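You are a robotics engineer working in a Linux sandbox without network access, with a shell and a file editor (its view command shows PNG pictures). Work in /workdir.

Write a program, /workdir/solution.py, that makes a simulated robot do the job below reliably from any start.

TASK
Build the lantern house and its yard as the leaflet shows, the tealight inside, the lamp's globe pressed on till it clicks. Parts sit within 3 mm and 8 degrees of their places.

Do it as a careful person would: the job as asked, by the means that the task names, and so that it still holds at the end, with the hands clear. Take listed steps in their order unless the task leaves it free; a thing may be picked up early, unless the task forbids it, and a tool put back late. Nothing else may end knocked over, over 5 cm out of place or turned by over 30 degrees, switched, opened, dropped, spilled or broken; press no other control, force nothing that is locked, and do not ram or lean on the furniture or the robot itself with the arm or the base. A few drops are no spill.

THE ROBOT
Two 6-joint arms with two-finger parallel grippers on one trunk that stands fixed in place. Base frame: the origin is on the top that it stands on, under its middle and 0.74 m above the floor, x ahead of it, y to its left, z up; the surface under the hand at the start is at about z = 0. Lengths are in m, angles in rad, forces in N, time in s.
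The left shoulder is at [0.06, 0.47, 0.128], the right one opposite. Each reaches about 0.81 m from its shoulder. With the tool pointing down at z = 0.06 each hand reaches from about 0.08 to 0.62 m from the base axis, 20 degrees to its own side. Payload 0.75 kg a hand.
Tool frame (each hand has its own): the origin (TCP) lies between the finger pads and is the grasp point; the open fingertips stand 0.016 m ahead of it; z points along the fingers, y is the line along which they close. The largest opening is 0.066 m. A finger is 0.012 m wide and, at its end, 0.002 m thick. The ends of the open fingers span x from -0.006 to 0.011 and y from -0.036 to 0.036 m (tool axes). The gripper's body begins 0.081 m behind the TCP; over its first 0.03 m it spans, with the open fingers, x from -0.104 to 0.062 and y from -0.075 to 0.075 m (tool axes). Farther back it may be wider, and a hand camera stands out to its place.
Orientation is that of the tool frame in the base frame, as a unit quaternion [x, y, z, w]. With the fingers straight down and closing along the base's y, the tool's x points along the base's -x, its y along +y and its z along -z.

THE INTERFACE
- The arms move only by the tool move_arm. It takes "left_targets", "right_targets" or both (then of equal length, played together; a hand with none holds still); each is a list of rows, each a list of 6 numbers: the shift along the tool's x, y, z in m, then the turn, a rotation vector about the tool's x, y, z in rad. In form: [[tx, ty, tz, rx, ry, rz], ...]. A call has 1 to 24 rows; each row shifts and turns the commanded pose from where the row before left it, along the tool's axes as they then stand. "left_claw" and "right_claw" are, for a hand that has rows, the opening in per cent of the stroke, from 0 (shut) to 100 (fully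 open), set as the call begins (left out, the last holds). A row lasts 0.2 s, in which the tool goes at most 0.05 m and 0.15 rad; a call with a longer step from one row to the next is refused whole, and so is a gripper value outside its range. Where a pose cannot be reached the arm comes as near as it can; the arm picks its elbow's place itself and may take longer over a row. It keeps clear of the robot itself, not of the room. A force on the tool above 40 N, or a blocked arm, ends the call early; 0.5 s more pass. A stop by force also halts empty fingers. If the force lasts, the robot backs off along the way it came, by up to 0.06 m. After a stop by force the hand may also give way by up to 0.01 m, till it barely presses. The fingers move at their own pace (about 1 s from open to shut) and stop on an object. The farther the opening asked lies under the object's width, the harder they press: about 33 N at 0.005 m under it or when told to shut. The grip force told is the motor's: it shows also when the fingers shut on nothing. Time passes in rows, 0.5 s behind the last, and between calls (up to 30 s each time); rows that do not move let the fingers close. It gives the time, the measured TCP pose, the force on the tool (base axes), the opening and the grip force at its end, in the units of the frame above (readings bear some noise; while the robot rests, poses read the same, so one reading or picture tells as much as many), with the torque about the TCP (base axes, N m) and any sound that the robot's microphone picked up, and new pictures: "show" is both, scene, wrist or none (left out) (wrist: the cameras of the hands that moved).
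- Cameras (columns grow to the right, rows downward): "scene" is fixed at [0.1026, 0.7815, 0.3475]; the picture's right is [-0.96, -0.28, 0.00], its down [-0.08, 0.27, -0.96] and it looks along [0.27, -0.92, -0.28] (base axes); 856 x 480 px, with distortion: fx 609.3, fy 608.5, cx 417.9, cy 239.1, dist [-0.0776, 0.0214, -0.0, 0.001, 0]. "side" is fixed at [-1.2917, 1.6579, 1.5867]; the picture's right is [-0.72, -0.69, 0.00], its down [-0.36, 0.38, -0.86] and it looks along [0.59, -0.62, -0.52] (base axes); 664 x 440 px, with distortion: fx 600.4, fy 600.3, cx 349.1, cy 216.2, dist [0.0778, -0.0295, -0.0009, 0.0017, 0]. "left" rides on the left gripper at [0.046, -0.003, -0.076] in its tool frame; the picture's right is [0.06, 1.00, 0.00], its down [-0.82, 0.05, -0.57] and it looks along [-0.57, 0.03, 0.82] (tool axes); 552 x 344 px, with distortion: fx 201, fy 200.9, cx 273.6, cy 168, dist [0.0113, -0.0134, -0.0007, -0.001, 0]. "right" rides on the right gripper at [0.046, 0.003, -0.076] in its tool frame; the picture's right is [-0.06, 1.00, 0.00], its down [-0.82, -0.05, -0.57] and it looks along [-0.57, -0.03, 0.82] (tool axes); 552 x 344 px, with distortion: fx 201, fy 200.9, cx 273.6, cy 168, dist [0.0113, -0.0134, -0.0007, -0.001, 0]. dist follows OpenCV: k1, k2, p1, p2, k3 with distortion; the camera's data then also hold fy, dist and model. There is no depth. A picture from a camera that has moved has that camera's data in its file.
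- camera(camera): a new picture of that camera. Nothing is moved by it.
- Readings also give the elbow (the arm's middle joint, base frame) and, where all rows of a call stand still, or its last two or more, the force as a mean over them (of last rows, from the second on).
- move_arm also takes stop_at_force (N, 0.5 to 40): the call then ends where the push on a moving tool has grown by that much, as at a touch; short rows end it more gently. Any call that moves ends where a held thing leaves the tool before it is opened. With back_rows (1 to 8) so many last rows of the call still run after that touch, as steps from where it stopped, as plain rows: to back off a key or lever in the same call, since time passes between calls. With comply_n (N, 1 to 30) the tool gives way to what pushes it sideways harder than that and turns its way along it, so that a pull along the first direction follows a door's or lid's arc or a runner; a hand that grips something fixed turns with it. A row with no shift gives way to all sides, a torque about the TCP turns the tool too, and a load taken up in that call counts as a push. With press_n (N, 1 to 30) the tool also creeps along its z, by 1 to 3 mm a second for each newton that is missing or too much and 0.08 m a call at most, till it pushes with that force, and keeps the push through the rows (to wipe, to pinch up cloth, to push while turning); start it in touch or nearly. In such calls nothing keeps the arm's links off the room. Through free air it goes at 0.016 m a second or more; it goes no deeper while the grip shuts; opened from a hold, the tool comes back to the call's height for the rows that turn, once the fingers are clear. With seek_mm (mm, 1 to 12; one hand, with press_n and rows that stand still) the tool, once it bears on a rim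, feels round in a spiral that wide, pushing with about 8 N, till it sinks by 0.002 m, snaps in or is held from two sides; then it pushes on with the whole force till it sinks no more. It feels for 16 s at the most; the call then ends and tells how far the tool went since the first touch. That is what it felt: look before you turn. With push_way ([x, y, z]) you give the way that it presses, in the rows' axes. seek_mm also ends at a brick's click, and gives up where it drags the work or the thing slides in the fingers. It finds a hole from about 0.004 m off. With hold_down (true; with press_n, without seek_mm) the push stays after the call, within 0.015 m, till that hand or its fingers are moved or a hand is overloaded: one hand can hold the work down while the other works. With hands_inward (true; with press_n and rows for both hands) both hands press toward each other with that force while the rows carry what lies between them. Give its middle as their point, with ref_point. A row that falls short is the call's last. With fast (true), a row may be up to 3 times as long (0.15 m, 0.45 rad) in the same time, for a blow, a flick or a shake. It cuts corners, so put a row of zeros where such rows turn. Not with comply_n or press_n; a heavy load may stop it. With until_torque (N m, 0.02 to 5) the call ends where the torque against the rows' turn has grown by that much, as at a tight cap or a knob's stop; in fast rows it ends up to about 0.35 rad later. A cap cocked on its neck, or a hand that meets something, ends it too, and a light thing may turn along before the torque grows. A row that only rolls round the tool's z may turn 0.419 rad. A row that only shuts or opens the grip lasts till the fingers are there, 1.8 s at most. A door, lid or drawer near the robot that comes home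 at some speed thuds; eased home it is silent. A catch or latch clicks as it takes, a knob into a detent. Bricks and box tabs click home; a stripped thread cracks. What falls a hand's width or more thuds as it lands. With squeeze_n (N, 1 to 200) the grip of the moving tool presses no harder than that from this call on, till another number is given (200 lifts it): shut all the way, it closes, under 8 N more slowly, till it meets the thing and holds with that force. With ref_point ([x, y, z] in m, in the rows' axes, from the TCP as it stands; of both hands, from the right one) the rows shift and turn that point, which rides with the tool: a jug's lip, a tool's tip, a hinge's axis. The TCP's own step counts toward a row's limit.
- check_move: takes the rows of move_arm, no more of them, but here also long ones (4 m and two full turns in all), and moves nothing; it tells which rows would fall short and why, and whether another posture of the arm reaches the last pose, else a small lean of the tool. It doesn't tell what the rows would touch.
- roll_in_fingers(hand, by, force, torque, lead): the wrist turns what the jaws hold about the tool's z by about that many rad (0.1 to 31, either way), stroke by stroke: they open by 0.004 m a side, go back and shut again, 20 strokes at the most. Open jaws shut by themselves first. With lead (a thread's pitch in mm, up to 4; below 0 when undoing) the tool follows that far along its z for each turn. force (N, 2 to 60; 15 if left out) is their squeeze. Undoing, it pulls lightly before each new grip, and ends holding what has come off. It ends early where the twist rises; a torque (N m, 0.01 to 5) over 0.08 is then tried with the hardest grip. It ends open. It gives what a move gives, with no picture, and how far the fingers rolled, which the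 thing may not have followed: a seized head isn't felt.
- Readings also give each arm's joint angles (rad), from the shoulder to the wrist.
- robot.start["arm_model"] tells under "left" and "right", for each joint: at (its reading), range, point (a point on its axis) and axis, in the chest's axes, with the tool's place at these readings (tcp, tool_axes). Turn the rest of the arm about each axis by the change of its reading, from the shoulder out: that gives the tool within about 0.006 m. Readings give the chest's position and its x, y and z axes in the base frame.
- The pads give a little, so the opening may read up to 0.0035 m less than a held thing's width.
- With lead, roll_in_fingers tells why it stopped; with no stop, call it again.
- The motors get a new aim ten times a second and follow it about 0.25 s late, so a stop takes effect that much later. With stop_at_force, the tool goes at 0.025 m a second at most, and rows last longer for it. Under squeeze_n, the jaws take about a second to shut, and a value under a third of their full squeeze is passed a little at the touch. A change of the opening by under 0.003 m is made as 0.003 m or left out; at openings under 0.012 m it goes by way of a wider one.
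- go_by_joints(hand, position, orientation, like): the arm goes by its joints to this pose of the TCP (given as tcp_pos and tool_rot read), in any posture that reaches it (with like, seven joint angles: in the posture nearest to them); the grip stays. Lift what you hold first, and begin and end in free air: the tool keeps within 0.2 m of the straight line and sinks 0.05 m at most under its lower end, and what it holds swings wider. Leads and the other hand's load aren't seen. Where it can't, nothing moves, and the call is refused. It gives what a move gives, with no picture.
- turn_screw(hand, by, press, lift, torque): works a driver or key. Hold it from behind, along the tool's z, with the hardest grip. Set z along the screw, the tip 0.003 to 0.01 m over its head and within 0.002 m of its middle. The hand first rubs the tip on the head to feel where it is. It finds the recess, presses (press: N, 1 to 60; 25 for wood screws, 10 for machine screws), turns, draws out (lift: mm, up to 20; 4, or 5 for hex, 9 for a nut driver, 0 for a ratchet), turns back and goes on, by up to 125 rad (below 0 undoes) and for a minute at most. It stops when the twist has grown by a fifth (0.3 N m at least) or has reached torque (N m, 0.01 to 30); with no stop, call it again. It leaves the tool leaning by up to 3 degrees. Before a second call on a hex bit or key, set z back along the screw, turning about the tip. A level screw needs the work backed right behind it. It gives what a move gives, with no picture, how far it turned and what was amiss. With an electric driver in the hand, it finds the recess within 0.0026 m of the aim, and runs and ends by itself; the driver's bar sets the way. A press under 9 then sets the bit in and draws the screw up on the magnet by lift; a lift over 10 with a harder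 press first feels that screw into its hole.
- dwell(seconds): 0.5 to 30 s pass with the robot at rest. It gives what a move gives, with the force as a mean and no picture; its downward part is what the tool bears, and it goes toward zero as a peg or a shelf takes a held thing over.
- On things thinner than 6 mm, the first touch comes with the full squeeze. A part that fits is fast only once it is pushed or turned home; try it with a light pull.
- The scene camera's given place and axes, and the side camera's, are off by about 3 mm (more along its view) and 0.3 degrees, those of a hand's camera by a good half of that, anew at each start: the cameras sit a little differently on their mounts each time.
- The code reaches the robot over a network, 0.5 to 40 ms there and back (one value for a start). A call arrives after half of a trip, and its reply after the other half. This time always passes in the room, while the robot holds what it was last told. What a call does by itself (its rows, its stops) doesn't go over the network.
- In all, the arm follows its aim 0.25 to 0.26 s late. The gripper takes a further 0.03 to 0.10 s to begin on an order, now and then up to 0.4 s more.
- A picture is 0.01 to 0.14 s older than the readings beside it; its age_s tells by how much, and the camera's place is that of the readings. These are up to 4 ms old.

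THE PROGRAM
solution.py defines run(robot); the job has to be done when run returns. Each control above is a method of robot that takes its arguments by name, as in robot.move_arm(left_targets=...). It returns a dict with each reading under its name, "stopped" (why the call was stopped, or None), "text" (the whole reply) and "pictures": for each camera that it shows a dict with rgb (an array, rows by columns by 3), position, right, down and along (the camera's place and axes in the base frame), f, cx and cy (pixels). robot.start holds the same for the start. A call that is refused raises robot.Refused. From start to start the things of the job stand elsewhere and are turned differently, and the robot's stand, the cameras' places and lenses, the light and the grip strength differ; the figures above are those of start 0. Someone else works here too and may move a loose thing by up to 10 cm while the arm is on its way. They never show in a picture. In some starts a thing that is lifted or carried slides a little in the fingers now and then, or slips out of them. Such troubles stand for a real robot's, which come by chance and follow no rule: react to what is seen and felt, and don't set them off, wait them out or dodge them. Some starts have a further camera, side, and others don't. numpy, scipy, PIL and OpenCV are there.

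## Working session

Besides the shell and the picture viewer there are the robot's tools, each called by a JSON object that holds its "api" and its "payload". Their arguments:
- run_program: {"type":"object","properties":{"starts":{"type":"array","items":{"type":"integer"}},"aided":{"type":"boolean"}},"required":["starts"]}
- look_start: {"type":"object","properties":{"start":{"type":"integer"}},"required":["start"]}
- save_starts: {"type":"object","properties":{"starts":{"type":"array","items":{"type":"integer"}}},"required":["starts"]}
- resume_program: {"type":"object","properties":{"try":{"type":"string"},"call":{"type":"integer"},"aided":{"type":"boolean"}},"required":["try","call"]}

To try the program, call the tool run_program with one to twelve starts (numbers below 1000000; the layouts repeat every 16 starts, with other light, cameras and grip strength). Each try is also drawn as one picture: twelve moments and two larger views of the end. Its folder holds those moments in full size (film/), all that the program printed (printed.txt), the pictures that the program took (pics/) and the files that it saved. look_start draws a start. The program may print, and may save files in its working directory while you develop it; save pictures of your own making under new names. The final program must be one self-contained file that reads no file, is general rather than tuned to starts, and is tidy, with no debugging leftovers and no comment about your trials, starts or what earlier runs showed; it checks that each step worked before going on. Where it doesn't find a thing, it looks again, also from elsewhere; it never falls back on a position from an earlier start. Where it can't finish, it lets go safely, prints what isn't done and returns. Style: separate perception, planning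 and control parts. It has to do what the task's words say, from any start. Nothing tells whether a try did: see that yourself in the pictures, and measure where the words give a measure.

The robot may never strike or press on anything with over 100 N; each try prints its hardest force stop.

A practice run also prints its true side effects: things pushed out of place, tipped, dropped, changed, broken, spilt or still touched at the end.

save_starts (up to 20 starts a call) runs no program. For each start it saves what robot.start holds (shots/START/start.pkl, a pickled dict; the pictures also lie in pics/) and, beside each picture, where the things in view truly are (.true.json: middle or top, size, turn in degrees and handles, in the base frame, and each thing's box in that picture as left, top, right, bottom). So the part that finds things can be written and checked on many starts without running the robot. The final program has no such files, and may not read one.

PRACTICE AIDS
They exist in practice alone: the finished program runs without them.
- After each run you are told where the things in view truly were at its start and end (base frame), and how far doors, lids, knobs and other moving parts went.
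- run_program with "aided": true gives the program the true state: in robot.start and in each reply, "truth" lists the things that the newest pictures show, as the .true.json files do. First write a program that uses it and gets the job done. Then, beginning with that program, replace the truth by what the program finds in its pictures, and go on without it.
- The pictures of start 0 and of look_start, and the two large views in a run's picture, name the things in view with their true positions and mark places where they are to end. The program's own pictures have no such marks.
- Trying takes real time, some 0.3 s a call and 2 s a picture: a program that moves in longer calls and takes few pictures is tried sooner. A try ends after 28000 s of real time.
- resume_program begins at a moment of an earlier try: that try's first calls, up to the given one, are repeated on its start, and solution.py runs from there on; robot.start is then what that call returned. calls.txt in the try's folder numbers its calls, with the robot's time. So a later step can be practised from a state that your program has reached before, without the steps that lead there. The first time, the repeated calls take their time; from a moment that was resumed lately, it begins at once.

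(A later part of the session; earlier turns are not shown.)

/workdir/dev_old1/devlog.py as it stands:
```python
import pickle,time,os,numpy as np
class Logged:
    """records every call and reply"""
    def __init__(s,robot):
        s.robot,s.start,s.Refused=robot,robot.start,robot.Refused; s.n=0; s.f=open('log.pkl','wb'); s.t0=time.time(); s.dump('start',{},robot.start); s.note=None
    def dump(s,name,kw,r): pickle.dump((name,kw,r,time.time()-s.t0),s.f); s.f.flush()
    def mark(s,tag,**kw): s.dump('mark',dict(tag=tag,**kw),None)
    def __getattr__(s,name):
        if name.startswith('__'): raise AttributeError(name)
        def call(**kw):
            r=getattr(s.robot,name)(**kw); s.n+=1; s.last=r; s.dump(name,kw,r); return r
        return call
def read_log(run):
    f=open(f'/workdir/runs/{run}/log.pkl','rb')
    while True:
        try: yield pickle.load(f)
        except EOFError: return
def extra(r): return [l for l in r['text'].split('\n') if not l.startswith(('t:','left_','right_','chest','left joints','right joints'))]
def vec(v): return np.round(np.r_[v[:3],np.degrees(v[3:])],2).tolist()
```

```bash
cd /workdir; sed -i 's/b\.arms\./b.crew.arms./g' dev/devlog.py; cat dev/p11_job.py
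```

```text
from p10_scout import *
#--
# =====================================================================================
# Control: the job
# =====================================================================================

ALLOWED_HEIGHT = 2.0
WIGGLE = np.array([(0.5, 1, 0), (-0.5, -1, 0), (-1, 0.5, 0), (1, -0.5, 0)])
DITHER = ((0, 0), (0, 0), (0.3, 0.3), (-0.3, -0.3), (-0.5, 0.5), (0.5, -0.5))
PECKS = ((0, 0), (2.5, 0), (-2.5, 0), (0, 2.5), (0, -2.5), (5, 0), (-5, 0))


class Handler:
    """The single acts with a part: taking it up, passing it on, setting it in and pressing it home."""

    def __init__(self, world, planner, crew, scout):
        self.world, self.planner, self.crew, self.scout = world, planner, crew, scout
        self.arms, self.transfers = crew.arms, Transfers(world, planner)

    def arms_for(self, part):
        """The arm that holds a part, and the other one."""
        return self.arms[part.hand.side], self.arms[opposite(part.hand.side)]

    def withdraw(self, side, way=-Z, least=20):
        arm = self.arms[side]
        arm.line(self.planner.mover(side).backed_off(arm.hand.tool, way, least))

    def close_on(self, arm, part, width):
        """Shuts a hand on a part and checks that it got the right width of it."""
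        before = arm.hand.opening
        arm.grip(0)
        note('closed', part.name, arm.hand.opening, width)  #dbg
        if abs(arm.hand.opening + 0.8 - width) > 1.5 + 0.03 * width:
            arm.grip(before)
            raise Trouble(f"the fingers missed the {part.name}")
        part.in_hand, part.hand, part.width = inverse(arm.hand.tool) @ part.pose, arm.hand, width

    def take(self, part):
        plan = self.transfers.first_grip(part)
        if plan is None:
            part.measured = False
            raise Trouble(f"no grip on the {part.name} is in reach")
        (side, index), grips = plan, GRIPS[part.kind]
        arm, grip, width = self.arms[side], grips.tools[index], grips.widths[index]
        way = descent(part.place @ grip)
        hover = self.planner.mover(side, FULL_OPENING).backed_off(part.place @ grip, way, 35)
        self.crew.go(side, arm.hand.solve(hover), FULL_OPENING)
        before = part.place
        self.scout.check(part, [arm.look()], NUDGED)
        tool = part.kind.nearest(part.place, before) @ grip
        arm.grip(self.transfers.widest_opening(side, part, tool, width))
        part.measured = False
        arm.approach(pose(-14 * way) @ tool, 1.5, way=way)
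        arm.approach(tool, 0.8, way=way)
        self.close_on(arm, part, width)
        self.withdraw(side, least=25)

    def hand_over(self, part, plan):
        (_, index, postures), grips = plan, GRIPS[part.kind]
        (giver, taker), grip, width = self.arms_for(part), grips.tools[index], grips.widths[index]
        self.crew.go(giver.side, postures[0][0])
        mover = self.planner.mover(taker.side, FULL_OPENING)
        behind = (taker.hand.solve(part.pose @ grip @ shift(z=-back)) for back in range(70, 30, -10))
        if not taker.go(next((q for q in behind if mover.ease(q) > 0), postures[0][1]), grips.opening(width + 6)):
            raise Trouble(f"no clear way for the {taker.side} hand to take over the {part.name}")
        before, given = part.pose, part.width
        self.scout.refit_held(part, [giver.look(), taker.look()])
        tool = part.kind.nearest(part.pose, before) @ grip
        try:
            taker.approach(tool @ shift(z=-25), 1.5, way=tool[:3, 2])
            taker.approach(tool, 1.0, way=tool[:3, 2])
            self.close_on(taker, part, width)
            giver.grip(grips.opening(given + 4))
        finally:
            free = self.arms_for(part)[1]
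            free.line(free.hand.tool @ shift(z=-50))

    def find_hole(self, part):
        """Shows the globe in the fingers to the other hand's camera, to see which way its hole points."""
        (arm, helper), tool = self.arms_for(part), inverse(part.in_hand)
        for way in (-Z, tool[:3, 2], tool[:3, 0], -tool[:3, 0]):
            postures = self.transfers.showing(part, way)
            if postures is not None:
                self.crew.go(arm.side, postures[0])
                if helper.go(postures[1]) and self.scout.refit_hole(part, helper.look()):
                    return
        self.put_down(part)
        raise Trouble(f"the hole of the {part.name} was not seen")

    def setting(self, part, goals=None):
        """The pose and the height of letting go that suit the present grip best, or None."""
        goals = part.goal @ part.kind.turns if goals is None else goals
        costs = self.transfers.setting(part.hand.side, part, goals, inverse(part.in_hand)[None], np.array([part.width]), 1)
        short, variant, _ = np.unravel_index(costs.argmin(), costs.shape)
        return (goals[variant], GRIPS[part.kind].shorts[short]) if np.isfinite(costs.min()) else None

    def bring(self, part):
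        """Gets a part into a hand that can set it in, and tells how."""
        if not part.hand:
            self.take(part)
        for _ in range(3):
            if part.kind is GLOBE:
                self.find_hole(part)
            setting = self.setting(part)
            if setting:
                return setting
            plans = (self.transfers.next_grip(part.hand.side, part, inverse(part.in_hand), part.width, hops) for hops in (1, 2))
            plan = next(filter(None, plans), None)
            if plan is None:
                break
            self.hand_over(part, plan)
        self.put_down(part)
        raise Trouble(f"the {part.name} cannot be set in with this grip")

    def watch(self, part, postures):
        """Brings the free hand's camera to where it sees what the holding hand's cannot."""
        tool = part.hand.tool
        own = unit(apply(tool, part.hand.calibration.mount[:3, 3]) - part.middle)

        def cost(ways, distances):
            facing = np.abs(ways @ tool[:3, 1])
            slant = 1.5 * (1 - facing) if part.kind.flat else np.abs(ways @ own) + np.abs(facing - 0.5)
            return distances / 150 + slant + np.abs(ways[:, 2] - 0.5)

        view = self.crew.observe(opposite(part.hand.side), [apply(part.pose, part.kind.foot + 3 * Z), part.middle], cost,
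                                 100 + 0.5 * part.kind.radius, postures)
        if view is None:
            raise Trouble(f"no view of the {part.name}")
        return view

    def wiggle(self, part, place):
        """Shakes a part that stands on the rim of its place, and tells whether it went in."""
        arm, tool = self.arms_for(part)[0], place @ inverse(part.in_hand)
        for size in (0.7, 1.3):
            arm.wiggle(tool, size * WIGGLE @ place[:3, :3].T)
            note('wiggled', part.beyond(place))  #dbg
            if part.beyond(place)[2] < 3:
                return True
        return False

    def peck(self, part, place):
        """Lifts a part that is stuck halfway a little and sets it down here and there; tells whether it went on."""
        arm, level = self.arms_for(part)[0], place @ shift(z=part.beyond(place)[2])
        for x, y in PECKS:
            for height in (3.5, -6):
                arm.line(level @ shift(x, y, height) @ inverse(part.in_hand), 10)
                note('peck', x, y, height, part.beyond(level))  #dbg
            if part.beyond(level)[2] < -3:
                return True
        return False

    def lower(self, part, path):
        """Leads a held part down a path into its place, as far as it goes with a light push."""
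        arm, grips = self.arms_for(part)[0], GRIPS[part.kind]
        for place in path:
            arm.line(place @ inverse(part.in_hand), 10)
            lag = part.beyond(place)
            note('lower', place[2, 3], lag)  #dbg
            if lag[2] >= 3:
                if not (self.peck if grips.halfway(part) else self.wiggle)(part, place):
                    return
            elif grips.halfway(part):
                arm.bias[:2] -= 0.5 * lag[:2]

    def set_in(self, part):
        goal, short = self.bring(part)
        (arm, helper), grips = self.arms_for(part), GRIPS[part.kind]
        hover = raised(goal, grips.rise + HOVER) @ inverse(part.in_hand)
        self.crew.go(arm.side, arm.hand.solve(self.planner.mover(arm.side).backed_off(hover, -Z, 0)))
        arm.line(hover)
        views = [arm.look(), self.watch(part, [arm.hand.solve(raised(goal, short) @ inverse(part.in_hand))])]
        self.scout.refit_held(part, views)
        if part.kind is GLOBE:
            arm.clicks = helper.clicks = 0
        for dither in DITHER[:3 if part.kind is GLOBE else None]:
            if part.seat:
                self.scout.check(part.seat, views, LEANING, 0.7)
            goal = part.kind.nearest(part.goal, part.pose) @ shift(*dither)
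            if grips.halfway(part):
                path = [place for place in grips.entry(goal, short) if place[2, 3] < part.pose[2, 3] - 3]
            else:
                goal, short = self.setting(part, goal[None]) or (None, None)
                if goal is None:
                    raise Trouble(f"the {part.name} has slid too far in the fingers")
                first, *path = self.transfers.entry(part, goal, short)
                arm.approach(first @ inverse(part.in_hand), 0.4, apply(part.in_hand, part.kind.foot), rounds=8)
            self.lower(part, path)
            views = [arm.look(), helper.look()]
            self.scout.refit_held(part, views)
            note('set', part.name, short, vec(part.offset()))  #dbg
            if grips.holds(part):
                break
            if not grips.halfway(part):
                arm.line(raised(goal, grips.rise + HOVER) @ inverse(part.in_hand))
                views = [arm.look(), helper.look()]
                self.scout.refit_held(part, views)
        else:
            raise Trouble(f"the {part.name} did not go in")
        part.place, part.hand, part.placed, part.doubted_at = goal, None, True, None
        arm.grip(grips.opening(part.width))
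        self.withdraw(arm.side, descent(arm.hand.tool), 25 + short)
        self.scout.check(part, [arm.look(), helper.look()], SEATED)
        part.measured = True
        note('RESULT', part.name, part.error())  #dbg

    def press(self, part):
        """Presses a part down with the fingertips: lightly, or harder and harder till the globe clicks."""
        opening, forces = (7.0, (6, 10, 14, 18, 22, 26)) if part.kind is GLOBE else (0.0, (4, 7))
        tips = np.array([turn(Z, a) @ turn(Y, 180 + b) @ shift(-PINCH[0], 0, -FINGERTIP)
                         for a in range(0, 360, 15) for b in (0, -15, 15, -30, 30)])

        def top():
            return pose(apply(part.place, (0, 0, 9.9 if part.kind is GLOBE else part.kind.top)))

        rated = {side: self.transfers.rate(side, part, top() @ tips, np.full(len(tips), opening), 20) + 30 * (1 + tips[:, 2, 2])
                 for side in SIDES}
        side = min(SIDES, key=lambda side: rated[side].min())
        if not np.isfinite(rated[side].min()):
            raise Trouble(f"the {part.name} cannot be pressed down")
        arm, tip = self.arms[side], tips[rated[side].argmin()]
        self.crew.go(side, arm.hand.solve(raised(top() @ tip, 20)), opening)
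        self.scout.check(part, [arm.look()], SEATED)
        arm.approach(raised(top() @ tip, 3), 0.6)
        arm.line(raised(top() @ tip, -1.5))
        for force in forces:
            if not (part.kind is GLOBE and self.crew.heard_click()):
                arm.push(-force * Z)
                note('press', force, arm.miss(top() @ tip))  #dbg
        self.withdraw(side)
        self.scout.check(part, self.scout.close_views(part), SEATED)
        note('RESULT', part.name, part.error())  #dbg

    def put_down(self, part):
        """Lets go of a held part just over a free place."""
        arm = self.arms_for(part)[0]
        tool = self.transfers.resting(part)
        self.crew.go(arm.side, arm.hand.solve(raised(tool, 30)))
        arm.approach(raised(tool, 1), 1.5)
        part.lose(part.pose)
        arm.grip(GRIPS[part.kind].opening(part.width + 4))
        self.withdraw(arm.side, descent(arm.hand.tool), 25)

    def recover(self):
        """Takes note of what has left the fingers, and gets the hands clear."""
        for part in self.world.parts:
            if part.hand and not part.hand.holds(part):
                below = (place for place in (part.place, part.goal) if np.linalg.norm((place - part.pose)[:2, 3]) < 12)
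                part.lose(next(below, None))
        for side in SIDES:
            if self.planner.mover(side, alone=True).clearance(self.arms[side].hand.q[None])[0] < 12:
                self.withdraw(side)


class Builder:
    """Goes through the leaflet, and goes back to what has not worked out."""

    def __init__(self, robot):
        self.world = World(robot.start)
        for side in SIDES:
            self.world.view(side, robot.start["pictures"][side])
        self.planner = Planner(self.world)
        self.crew = Crew(robot, self.world, self.planner)
        self.scout = Scout(self.world, self.planner, self.crew)
        self.handler = Handler(self.world, self.planner, self.crew, self.scout)

    def persist(self, tries, step, *arguments):
        """Tries a step till it works, and tells whether it did."""
        for count in range(tries):
            try:
                if count:
                    self.handler.recover()
                step(*arguments)
                return True
            except (Trouble, ArithmeticError, LookupError, ValueError) as trouble:
                print(f"Setback: {trouble}.")
                note('TROUBLE', trouble, '' if isinstance(trouble, Trouble) else __import__('traceback').format_exc()); checkpoint(self, 'trouble')  #dbg
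        return False

    def done(self, part):
        """Whether a part is known to be in its place and all the way down."""
        if not (part.placed and part.measured):
            return False
        return self.crew.heard_click() if part.kind is GLOBE else part.error()[1] < ALLOWED_HEIGHT

    def install(self, part):
        for other in (*part.after, part):
            if not (other.hand or other.measured):
                self.scout.locate(other)
                other.placed = GRIPS[other.kind].holds(other)
            if not (other is part or other.placed):
                raise Trouble(f"the {other.name} has left its place")
        if not part.placed:
            self.handler.set_in(part)
        for _ in range(2):
            if not self.done(part):
                self.handler.press(part)
        if not self.done(part):
            part.placed = False
            raise Trouble(f"the {part.name} is not all the way down")

    def work_through(self, parts):
        """Puts in what is missing; tells whether the hands are free to go on."""
        for part in parts:
            checkpoint(self, part.name) if not self.done(part) else None  #dbg
            if not self.done(part) and all(map(self.done, part.after)) and not self.persist(5, self.install, part):
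                self.persist(2, self.handler.recover)
                if part.hand and not self.persist(3, self.handler.put_down, part):
                    return False
        return True

    def build(self):
        """Builds the kit, and returns the names of the parts that are not in their places."""
        self.persist(3, self.scout.survey)
        for _ in range(3):
            if not self.work_through(self.world.parts):
                break
            self.persist(2, self.scout.inspect)
            if all(map(self.done, self.world.parts)):
                break
        for side in SIDES:
            self.persist(2, self.crew.park, side)
        return [part.name for part in self.world.parts if not self.done(part)]


def run(robot):
    robot = Logged(robot)  #dbg
    missing = Builder(robot).build()
    print("Not done: " + ", ".join(missing) + "." if missing else "The lantern house and its yard are built.")
```

```bash
cd /workdir; cat dev/p10_scout.py dev/p9_control.py; cat dev/build.py; grep -h survey runs/025*/notes.txt | cut -c1-400 | head -20
```

```text
from p9_control import *
#--
# =====================================================================================
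# Control: the two arms together, and looking about with their cameras
# =====================================================================================

PARKED = {"left": np.array([-0.55, 0, 1.25, 0, 1.6, 0]), "right": np.array([0.55, 0, 1.25, 0, 1.6, 0])}
OVERVIEWS = (("left", (-60, 250, 30), (-1, 0, 1.5), 170), ("left", (-20, 80, 30), (-1, 1, 1), 170),
             ("left", (-230, 60, 10), Z, 270), ("left", (-240, -30, 10), (0, 0.7, 1), 240),
             ("right", (-60, -250, 30), (-1, 0, 1.5), 170), ("right", (-20, -40, 30), (-1, -1, 1), 170),
             ("right", (-260, -110, 10), Z, 270), ("right", (-200, -330, 10), Z, 270))
INSPECTIONS = (("left", (-10, 50, 70), (-1, 1, 0.9), 200), ("right", (0, -50, 70), (-1, -1, 0.9), 200))
# How far a resting part may have slid, spun, risen and tilted since it was measured
NUDGED, SEATED, LEANING = (1.5, 3, 0.4, 2), (0.5, 1, 2, 1.2), (0.7, 2, 0.4, 2)


def from_way(way):
    """A viewpoint's cost, for seeing a thing from one direction."""
    return lambda ways, distances: distances / 200 + np.linalg.norm(ways - unit(way), axis=1)


def askance(way):
    """A viewpoint's cost, for seeing a thing from another direction than this, and not too low."""
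    return lambda ways, distances: distances / 150 + 2 * np.abs(ways @ way - 0.4) + np.abs(ways[:, 2] - 0.6)


class Crew:
    """The two arms, which keep out of each other's way."""

    def __init__(self, robot, world, planner):
        self.world, self.planner = world, planner
        self.arms = {side: Arm(robot, world, planner, side) for side in SIDES}

    def _parked(self, side):
        return np.abs(self.arms[side].meant - PARKED[side]).max() < 0.05 or self.arms[side].go(PARKED[side])

    def park(self, side):
        """Takes an arm out of the way; the other one goes first if it has to."""
        if not (self._parked(side) or self._parked(opposite(side)) and self._parked(side)):
            raise Trouble(f"no clear way back for the {side} arm")

    def go(self, side, posture, opening=None):
        """Sends an arm to a posture, with the other one out of the way."""
        self.park(opposite(side))
        if not (self.arms[side].go(posture, opening) or self._parked(side) and self.arms[side].go(posture, opening)):
            raise Trouble(f"no clear way for the {side} arm")

    def observe(self, side, targets, cost, nearest=110.0, beside=()):
        """A view of some points from a good place, or None. The other arm may yet take the postures given."""
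        mover, other = self.planner.mover(side), self.planner.mover(opposite(side))
        mover.other = np.concatenate([mover.other, *(balls for q in beside for balls in other.bodies(q)[1:])])
        for posture in islice(self.planner.viewpoints(mover, targets, cost, nearest), 4):
            if self.arms[side].go(posture):
                return self.arms[side].look()
        return None

    def heard_click(self):
        return any(arm.clicks for arm in self.arms.values())

    def side_of(self, point):
        """The hand that is best placed to look at a point: a free one, else the nearer."""
        busy = [part.hand.side for part in self.world.parts if part.hand]
        return opposite(busy[0]) if busy else SIDES[int(point[1] < self.world.trunk[1, 3])]


class Scout:
    """Finds parts and measures them."""

    def __init__(self, world, planner, crew):
        self.world, self.planner, self.crew = world, planner, crew

    def find(self, views, part, guess=None):
        """Looks for a part in these views and tells whether it is there."""
        fit = find_part(views, part, self.planner.room([part]), self.planner.rng, guess)
        note('find', part.name, fit and (fit.merit, fit.match, fit.count, apply(fit.pose, part.kind.middle), fit.pose[:3, 2]))  #dbg
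        if fit:
            part.place = fit.pose
        return bool(fit)

    def overview(self, side, target, way, nearest):
        self.crew.park(opposite(side))
        return self.crew.observe(side, target, from_way(way), nearest)

    def survey(self):
        """Looks over the whole table, which calibrates the arms, and finds the loose parts, the biggest first."""
        views = [view for view in (self.overview(*entry) for entry in OVERVIEWS) if view]
        for part in sorted((part for part in self.world.parts if part.place is None), key=lambda part: -part.kind.radius):
            fits = []
            for view in views:
                view.others.update({p.name: (p.kind.shape, p.place) for p in self.world.parts if p.place is not None})
                if view.eye[0] < -100 and not any(fit.match > 0.75 and fit.merit > 2 for fit in fits):
                    fits += filter(None, [find_part([view], part, self.planner.room([part]), self.planner.rng)])
            if fits:
                part.place = max(fits, key=lambda fit: fit.merit).pose
            elif part.kind is ROOF:
                self.locate(part)
                part.measured = False
            note('survey', part.name, [(round(f.merit, 2), round(f.match, 2), apply(f.pose, part.kind.middle).round()) for f in fits])  #dbg

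    def confirm(self, part):
        """Measures a part in two close views, and tells whether it is about where it is thought to be."""
        views = self.close_views(part)
        part.measured = bool(views) and self.find(views, part, part.place)
        return part.measured

    def search(self, part, looks=14):
        """Looks for a lost part, first about where it was last seen, then where it has not looked yet."""
        spots = np.mgrid[tuple(slice(low, high, 25) for low, high in SEARCH_AREA.T)].reshape(2, -1).T
        spots = np.c_[spots, self.planner.room().heights_at(spots) + 8]
        chance = np.where(spots[:, 0] < -100, 0.06, 0.03) * (spots[:, 2] < 100)
        if part.last_seen is not None:
            chance *= 1 + 25 * np.exp(-np.sum((spots - part.last_seen)[:, :2] ** 2, axis=1) / 150 ** 2)
        nearness = np.exp(-np.sum((spots[:, None, :2] - spots[:, :2]) ** 2, axis=2) / 70 ** 2)
        for _ in range(looks):
            best = (nearness @ chance * (spots[:, 2] < 40)).argmax()
            way = Z + 0.3 * self.planner.rng.normal(size=3) * (1, 1, 0)
            view = self.overview(self.crew.side_of(spots[best]), spots[best] + 10 * Z, way, 220)
            chance *= 1 - 0.6 * nearness[best]
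            if view:
                chance[view.shows(spots, 380)] *= 0.15
                if self.find([view], part) and self.confirm(part):
                    return True
                part.place = None
        return False

    def close_views(self, part):
        side, nearest = self.crew.side_of(part.middle), 105 + part.kind.radius
        self.crew.park(opposite(side))
        first = self.crew.observe(side, part.middle, from_way(Z), nearest)
        way = unit(first.eye - part.middle) if first else Z
        return list(filter(None, [first, self.crew.observe(side, part.middle, askance(way), nearest)]))

    def locate(self, part):
        """Makes sure that a resting part's pose is known well enough to plan a grip."""
        if part.measured or part.place is not None and self.confirm(part):
            return
        believed = part.place
        part.lose()
        if not self.search(part):
            part.place = believed
            raise Trouble(f"the {part.name} was not found")

    def refit(self, part, views, spread, sure=LEAST_MATCH):
        """Measures a resting part anew, and tells whether the views allow that it is there."""
        fit = fit_resting(views, part, part.place, self.planner.room([part]), spread, True)
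        if fit.expected >= 20 and fit.match >= sure:
            part.place = fit.pose
        return fit.expected < 20 or fit.match >= LEAST_MATCH

    def check(self, part, views, spread, sure=LEAST_MATCH):
        """As refit; views that speak against a place call for a closer look, unless that has borne it out."""
        if not self.refit(part, views, spread, sure):
            if part.doubted_at is None or np.linalg.norm(part.middle - part.doubted_at) > 4:
                part.doubted_at, part.measured = part.middle, False
                raise Trouble(f"the {part.name} does not seem to be where it was")

    def refit_held(self, part, views):
        """Measures how a part sits in the fingers, between which it may have slid and swung."""
        tool = inverse(part.in_hand)
        axes = adjoint(pose(rotation=tool[:3, :3]))
        fits = []
        for spread in (spread_of((3, 0.8, 3), (2, 6, 2)), spread_of((6, 1.2, 6), (3, 18, 3))):
            if not fits or fits[0].match < 0.65:
                fits.append(fit_part(views, part, part.pose, axes @ spread @ axes.T, apply(tool, PINCH), True))
        fit = max(fits, key=Fit.support)
        if fit.match < LEAST_MATCH:
            raise Trouble(f"the {part.name} was not seen in the fingers")
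        part.in_hand = inverse(part.hand.tool) @ fit.pose

    def refit_hole(self, part, view):
        """Measures which way the hole of the globe in the fingers points, and tells whether the view shows it."""
        place = fit_part([view], part, part.pose, spread_of(3, 0.1), search=True).pose
        place, shown = turned_to_hole([view], part, place)
        fit = fit_part([view], part, place, spread_of(1, 6))
        note('hole', shown, fit.match, angle_between(fit.pose[:3, 2], part.pose[:3, 2]))  #dbg
        if shown and fit.match > LEAST_MATCH:
            part.in_hand = inverse(part.hand.tool) @ pose(part.pose[:3, 3], fit.pose[:3, :3])
        return shown and fit.match > LEAST_MATCH

    def inspect(self):
        """Looks over what has been built; a part that is not seen in its place has to be located anew."""
        views = list(filter(None, (self.overview(*entry) for entry in INSPECTIONS)))
        for part in self.world.parts:
            if part.placed and part.kind is not TEALIGHT and views:
                part.measured &= self.refit(part, views, SEATED, np.inf)
from p8_grips import *
#--
# =====================================================================================
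# Control: moving an arm with soft, sticking joints
# =====================================================================================

CLAW_PERCENT, CLAW_OPENING = (0, 10, 25, 50, 75, 100), (0, 5.9, 16.1, 33, 49.1, 66)
LAG = np.array([[-3, -28, -8, -4, -8, -4], [2, 14, 6, 4, 4, 4]]) / 1000
STIFFNESS = np.array([200.0, 205.0, 340.0, 45.0, 110.0, 20.0])
RUN_UP = np.array([6, 7, 7, 8, 8, 8]) / 1000


class Arm:
    """Drives one arm. Each joint stops short of its aim by a lag that depends on the way it last turned.

    `meant` is the posture that the arm was last sent to, and `aim` the one commanded for that.
    `bias` is the shift that makes up for what is left of the error at the present place.
    """

    def __init__(self, robot, world, planner, side):
        self.robot, self.world, self.planner, self.side = robot, world, planner, side
        self.hand, self.reply, self.clicks = world.hands[side], robot.start, 0
        self.restart()

    def restart(self):
        self.commanded, self.aim, self.meant = self.hand.reading, self.hand.q, self.hand.q
        self.sense, self.bias = np.full(6, 0.5), np.zeros(3)

    def send(self, aims, opening=None, **options):
        """Leads the aim through these postures, a row each."""
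        for chunk in chunks(aims, 24):
            targets = [self.commanded, *self.hand.chain.forward(np.array(chunk))]
            rows = [(to_vector(inverse(a) @ b) / (1000, 1000, 1000, 1, 1, 1)).tolist() for a, b in zip(targets, targets[1:])]
            claw = {} if opening is None else {self.side + "_claw": float(np.interp(opening, CLAW_OPENING, CLAW_PERCENT))}
            try:
                self.reply = self.robot.move_arm(**{self.side + "_targets": rows}, **claw, **options)
            except self.robot.Refused as refusal:
                self.aim, self.meant = self.hand.chain.solve(self.commanded), self.hand.q
                raise Trouble(f"the {self.side} arm refused a move: {refusal}") from None
            self.commanded, self.aim = targets[-1], chunk[-1]
            self.world.read(self.reply)
            self.clicks += any(sound in str(self.reply.get("heard")) for sound in ("snap", "click"))
            note(*extra(self.reply))  #dbg
            if self.reply["stopped"] or "as far as the arm can" in self.reply["text"]:
                self.restart()
                raise Trouble(f"the {self.side} arm was stopped: {self.reply['stopped']}")
            for part in self.world.parts:
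                if part.hand and not part.hand.holds(part):
                    raise Trouble(f"the {part.name} slipped out of the fingers")

    def rows(self, corners, step):
        """Postures through the corners, evenly spaced but slower at both ends."""
        corners = np.array(corners)
        fine = np.concatenate([np.linspace(a, b, 30, endpoint=False) for a, b in zip(corners, corners[1:])] + [corners[-1:]])
        tools = self.hand.chain.forward(fine)
        moves = np.linalg.inv(tools[:-1]) @ tools[1:]
        lengths = np.maximum(np.linalg.norm(moves[:, :3, 3], axis=1) / step,
                             Rotation.from_matrix(moves[:, :3, :3]).magnitude() / min(0.135, step / 150))
        run = np.r_[0, np.cumsum(lengths + 1e-9)]
        shares = [1.0] if run[-1] < 0.3 else [0.5, *[1.0] * max(0, int(np.ceil(run[-1] - 1.2))), 0.5, 0.2]
        marks = np.cumsum(shares) / np.sum(shares) * run[-1]
        return np.array([np.interp(marks, run, joint) for joint in fine.T]).T

    def lead(self):
        """By how much the aim has to lead the joints."""
        lag = LAG.copy()
        lag[0, 1] = 0.006 - 0.0038 * self.hand.chain.loads(self.meant)[1]
        return lag[0] + self.sense * (lag[1] - lag[0])

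    def aims(self, postures, step):
        """The aims that lead the joints through postures in straight lines."""
        corners = [self.aim]
        for goal in postures:
            start, self.meant = self.meant, goal
            self.sense = np.clip(self.sense + (goal - start) / 0.004, 0, 1)
            corners += [start + 0.1 * (goal - start) + self.lead(), goal + self.lead()]
        self.aim = corners[-1]
        return self.rows(corners, step)

    def follow(self, postures, step=38.0, **options):
        self.send(self.aims(postures, step), **options)

    def go(self, posture, opening=None):
        """Takes a clear route to a posture, if there is one."""
        widest = max(self.hand.opening, opening or 0)
        route = self.planner.mover(self.side, widest).route(self.hand.q, posture, self.planner.rng)
        if route is not None:
            self.bias = np.zeros(3)
            self.follow(route, opening=opening)
        return route is not None

    def line(self, tool, step=20.0, **options):
        """Moves the tool in a straight line."""
        here = self.hand.calibration.tool(self.meant) @ self.hand.correction()
        move = to_vector(inverse(here) @ pose(self.bias) @ tool)
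        count = 1 + int(np.linalg.norm(move * (1, 1, 1, 200, 200, 200)) / 25)
        self.follow(self.hand.solve(np.array([here @ from_vector(move * k / count) for k in range(1, count + 1)])), step, **options)

    def miss(self, tool, point=PINCH):
        """How far a point that rides with the tool is from where this pose has it."""
        return apply(self.hand.tool, point) - apply(tool, point)

    def approach(self, tool, tolerance, point=PINCH, way=-Z, rounds=6):
        """Comes to a pose along one way, over and over, till it gets there within the tolerance.

        Every joint takes a run-up, always from the same side, so that its lag repeats.
        """
        start, goal = self.hand.solve(np.array([pose(-8 * way) @ tool, tool]))
        run_up = np.copysign(np.maximum(np.abs(goal - start), RUN_UP), goal - start)
        if way[2] < -0.7:
            run_up[1] = max(goal[1] - start[1], 0.016)
        for count in range(rounds):
            goal = self.hand.solve(pose(self.bias) @ tool)
            back = self.aims([goal - run_up], 20)
            self.send(np.concatenate([back, back[-1:], self.aims([goal], 12)]))
            miss = self.miss(tool, point)
            note("miss", miss)  #dbg
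            along = miss @ way
            if np.hypot(np.linalg.norm(miss - along * way), 0.4 * along) < tolerance * (1 + 0.15 * count):
                break
            self.bias = np.clip(self.bias - (0.7 if count else 1.0) * miss, -8, 8)

    def wiggle(self, tool, shifts):
        """Shakes the tool about a pose."""
        tools = np.array([pose(self.bias + offset) @ tool for offset in (*shifts, 0)])
        self.send(np.concatenate([self.aims([q], 4) for q in self.hand.solve(tools)]))

    def push(self, force):
        """Leads the aim on by as much as makes the tool push with this force, where it is blocked."""
        tool, points, axes = self.hand.calibration.links(self.meant)
        torques = np.cross(apply(tool, PINCH) - points, force) / 1000
        self.send(self.rows([self.aim, self.meant + self.lead() + np.sum(torques * axes, 1) / STIFFNESS], 8))

    def grip(self, opening):
        self.send([self.aim] * 3, opening)

    def look(self):
        self.send([self.aim], show="wrist")
        view = self.world.view(self.side, self.reply["pictures"][self.side])
        keep(view, self.world, self.side)  #dbg
        return view
"""joins the modules into one self-contained file"""
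import re,sys,glob
files=sorted(glob.glob('/workdir/dev/p[0-9]*_*.py'),key=lambda f:int(re.search(r'/p(\d+)_',f).group(1)))
out=[]
for i,f in enumerate(files):
    s=open(f).read()
    if i: s=s.split('#--\n',1)[1]
    out.append('\n'.join(l for l in s.split('\n') if not l.rstrip().endswith('#dbg')).strip('\n'))
text='\n\n\n'.join(out)+'\n'
open(sys.argv[1] if len(sys.argv)>1 else '/workdir/solution.py','w').write(text)
compile(text,'solution','exec'); print(len(text.split('\n')),'lines')
[18] survey roof [(np.float64(0.84), 0.96, array([-294., -126.,   33.])), (np.float64(0.93), 1.0, array([-292., -116.,   33.])), (np.float64(5.72), 0.98, array([-292., -116.,   33.]))]
[18] survey tealight [(np.float64(0.71), 1.0, array([-145., -196.,   27.])), (np.float64(0.96), 0.86, array([-145., -196.,   26.]))]
[18] survey chimney [(np.float64(2.88), 0.82, array([-239.,  113.,   10.]))]
[18] survey globe [(np.float64(4.62), 1.0, array([-143., -379.,   18.]))]
[18] survey roof [(np.float64(4.0), 0.99, array([-247.,   51.,   39.]))]
[18] survey tealight [(np.float64(1.58), 0.47, array([117., 216.,  17.])), (np.float64(1.03), 0.54, array([129., 116.,  38.]))]
[18] survey chimney [(np.float64(2.27), 0.89, array([-147.,    5.,   22.]))]
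[18] survey globe [(np.float64(2.86), 0.68, array([-197., -316.,   18.])), (np.float64(4.45), 1.0, array([-196., -316.,   19.]))]
[18] survey roof [(np.float64(4.23), 1.0, array([-189.,   79.,   42.]))]
[18] survey tealight [(np.float64(1.35), 0.51, array([125., 134.,  36.])), (np.float64(1.81), 0.56, array([117., 178.,  22.])), (np.float64(4.12), 1.0, array([-339., -154.,   20.]))]
[18] survey chimney [(np.float64(2.12), 0.88, array([-200.,  -11.,   22.]))]
[18] survey globe [(np.float64(4.1), 1.0, array([-202., -330.,   19.]))]
[18] survey roof [(np.float64(3.73), 0.99, array([-255.,   97.,   37.]))]
[18] survey tealight [(np.float64(4.18), 0.96, array([-310., -176.,   18.]))]
[18] survey chimney [(np.float64(1.36), 0.94, array([-200., -128.,   22.]))]
[18] survey globe [(np.float64(3.82), 0.94, array([-198., -337.,   18.]))]
[18] survey roof [(np.float64(4.35), 1.0, array([-237.,   16.,   40.]))]
[18] survey tealight [(np.float64(2.81), 0.87, array([-211., -186.,   27.]))]
[18] survey chimney [(np.float64(2.62), 0.89, array([-111.,  -78.,   22.]))]
[18] survey globe [(np.float64(1.16), 0.53, array([-183., -423.,    9.]))]
```

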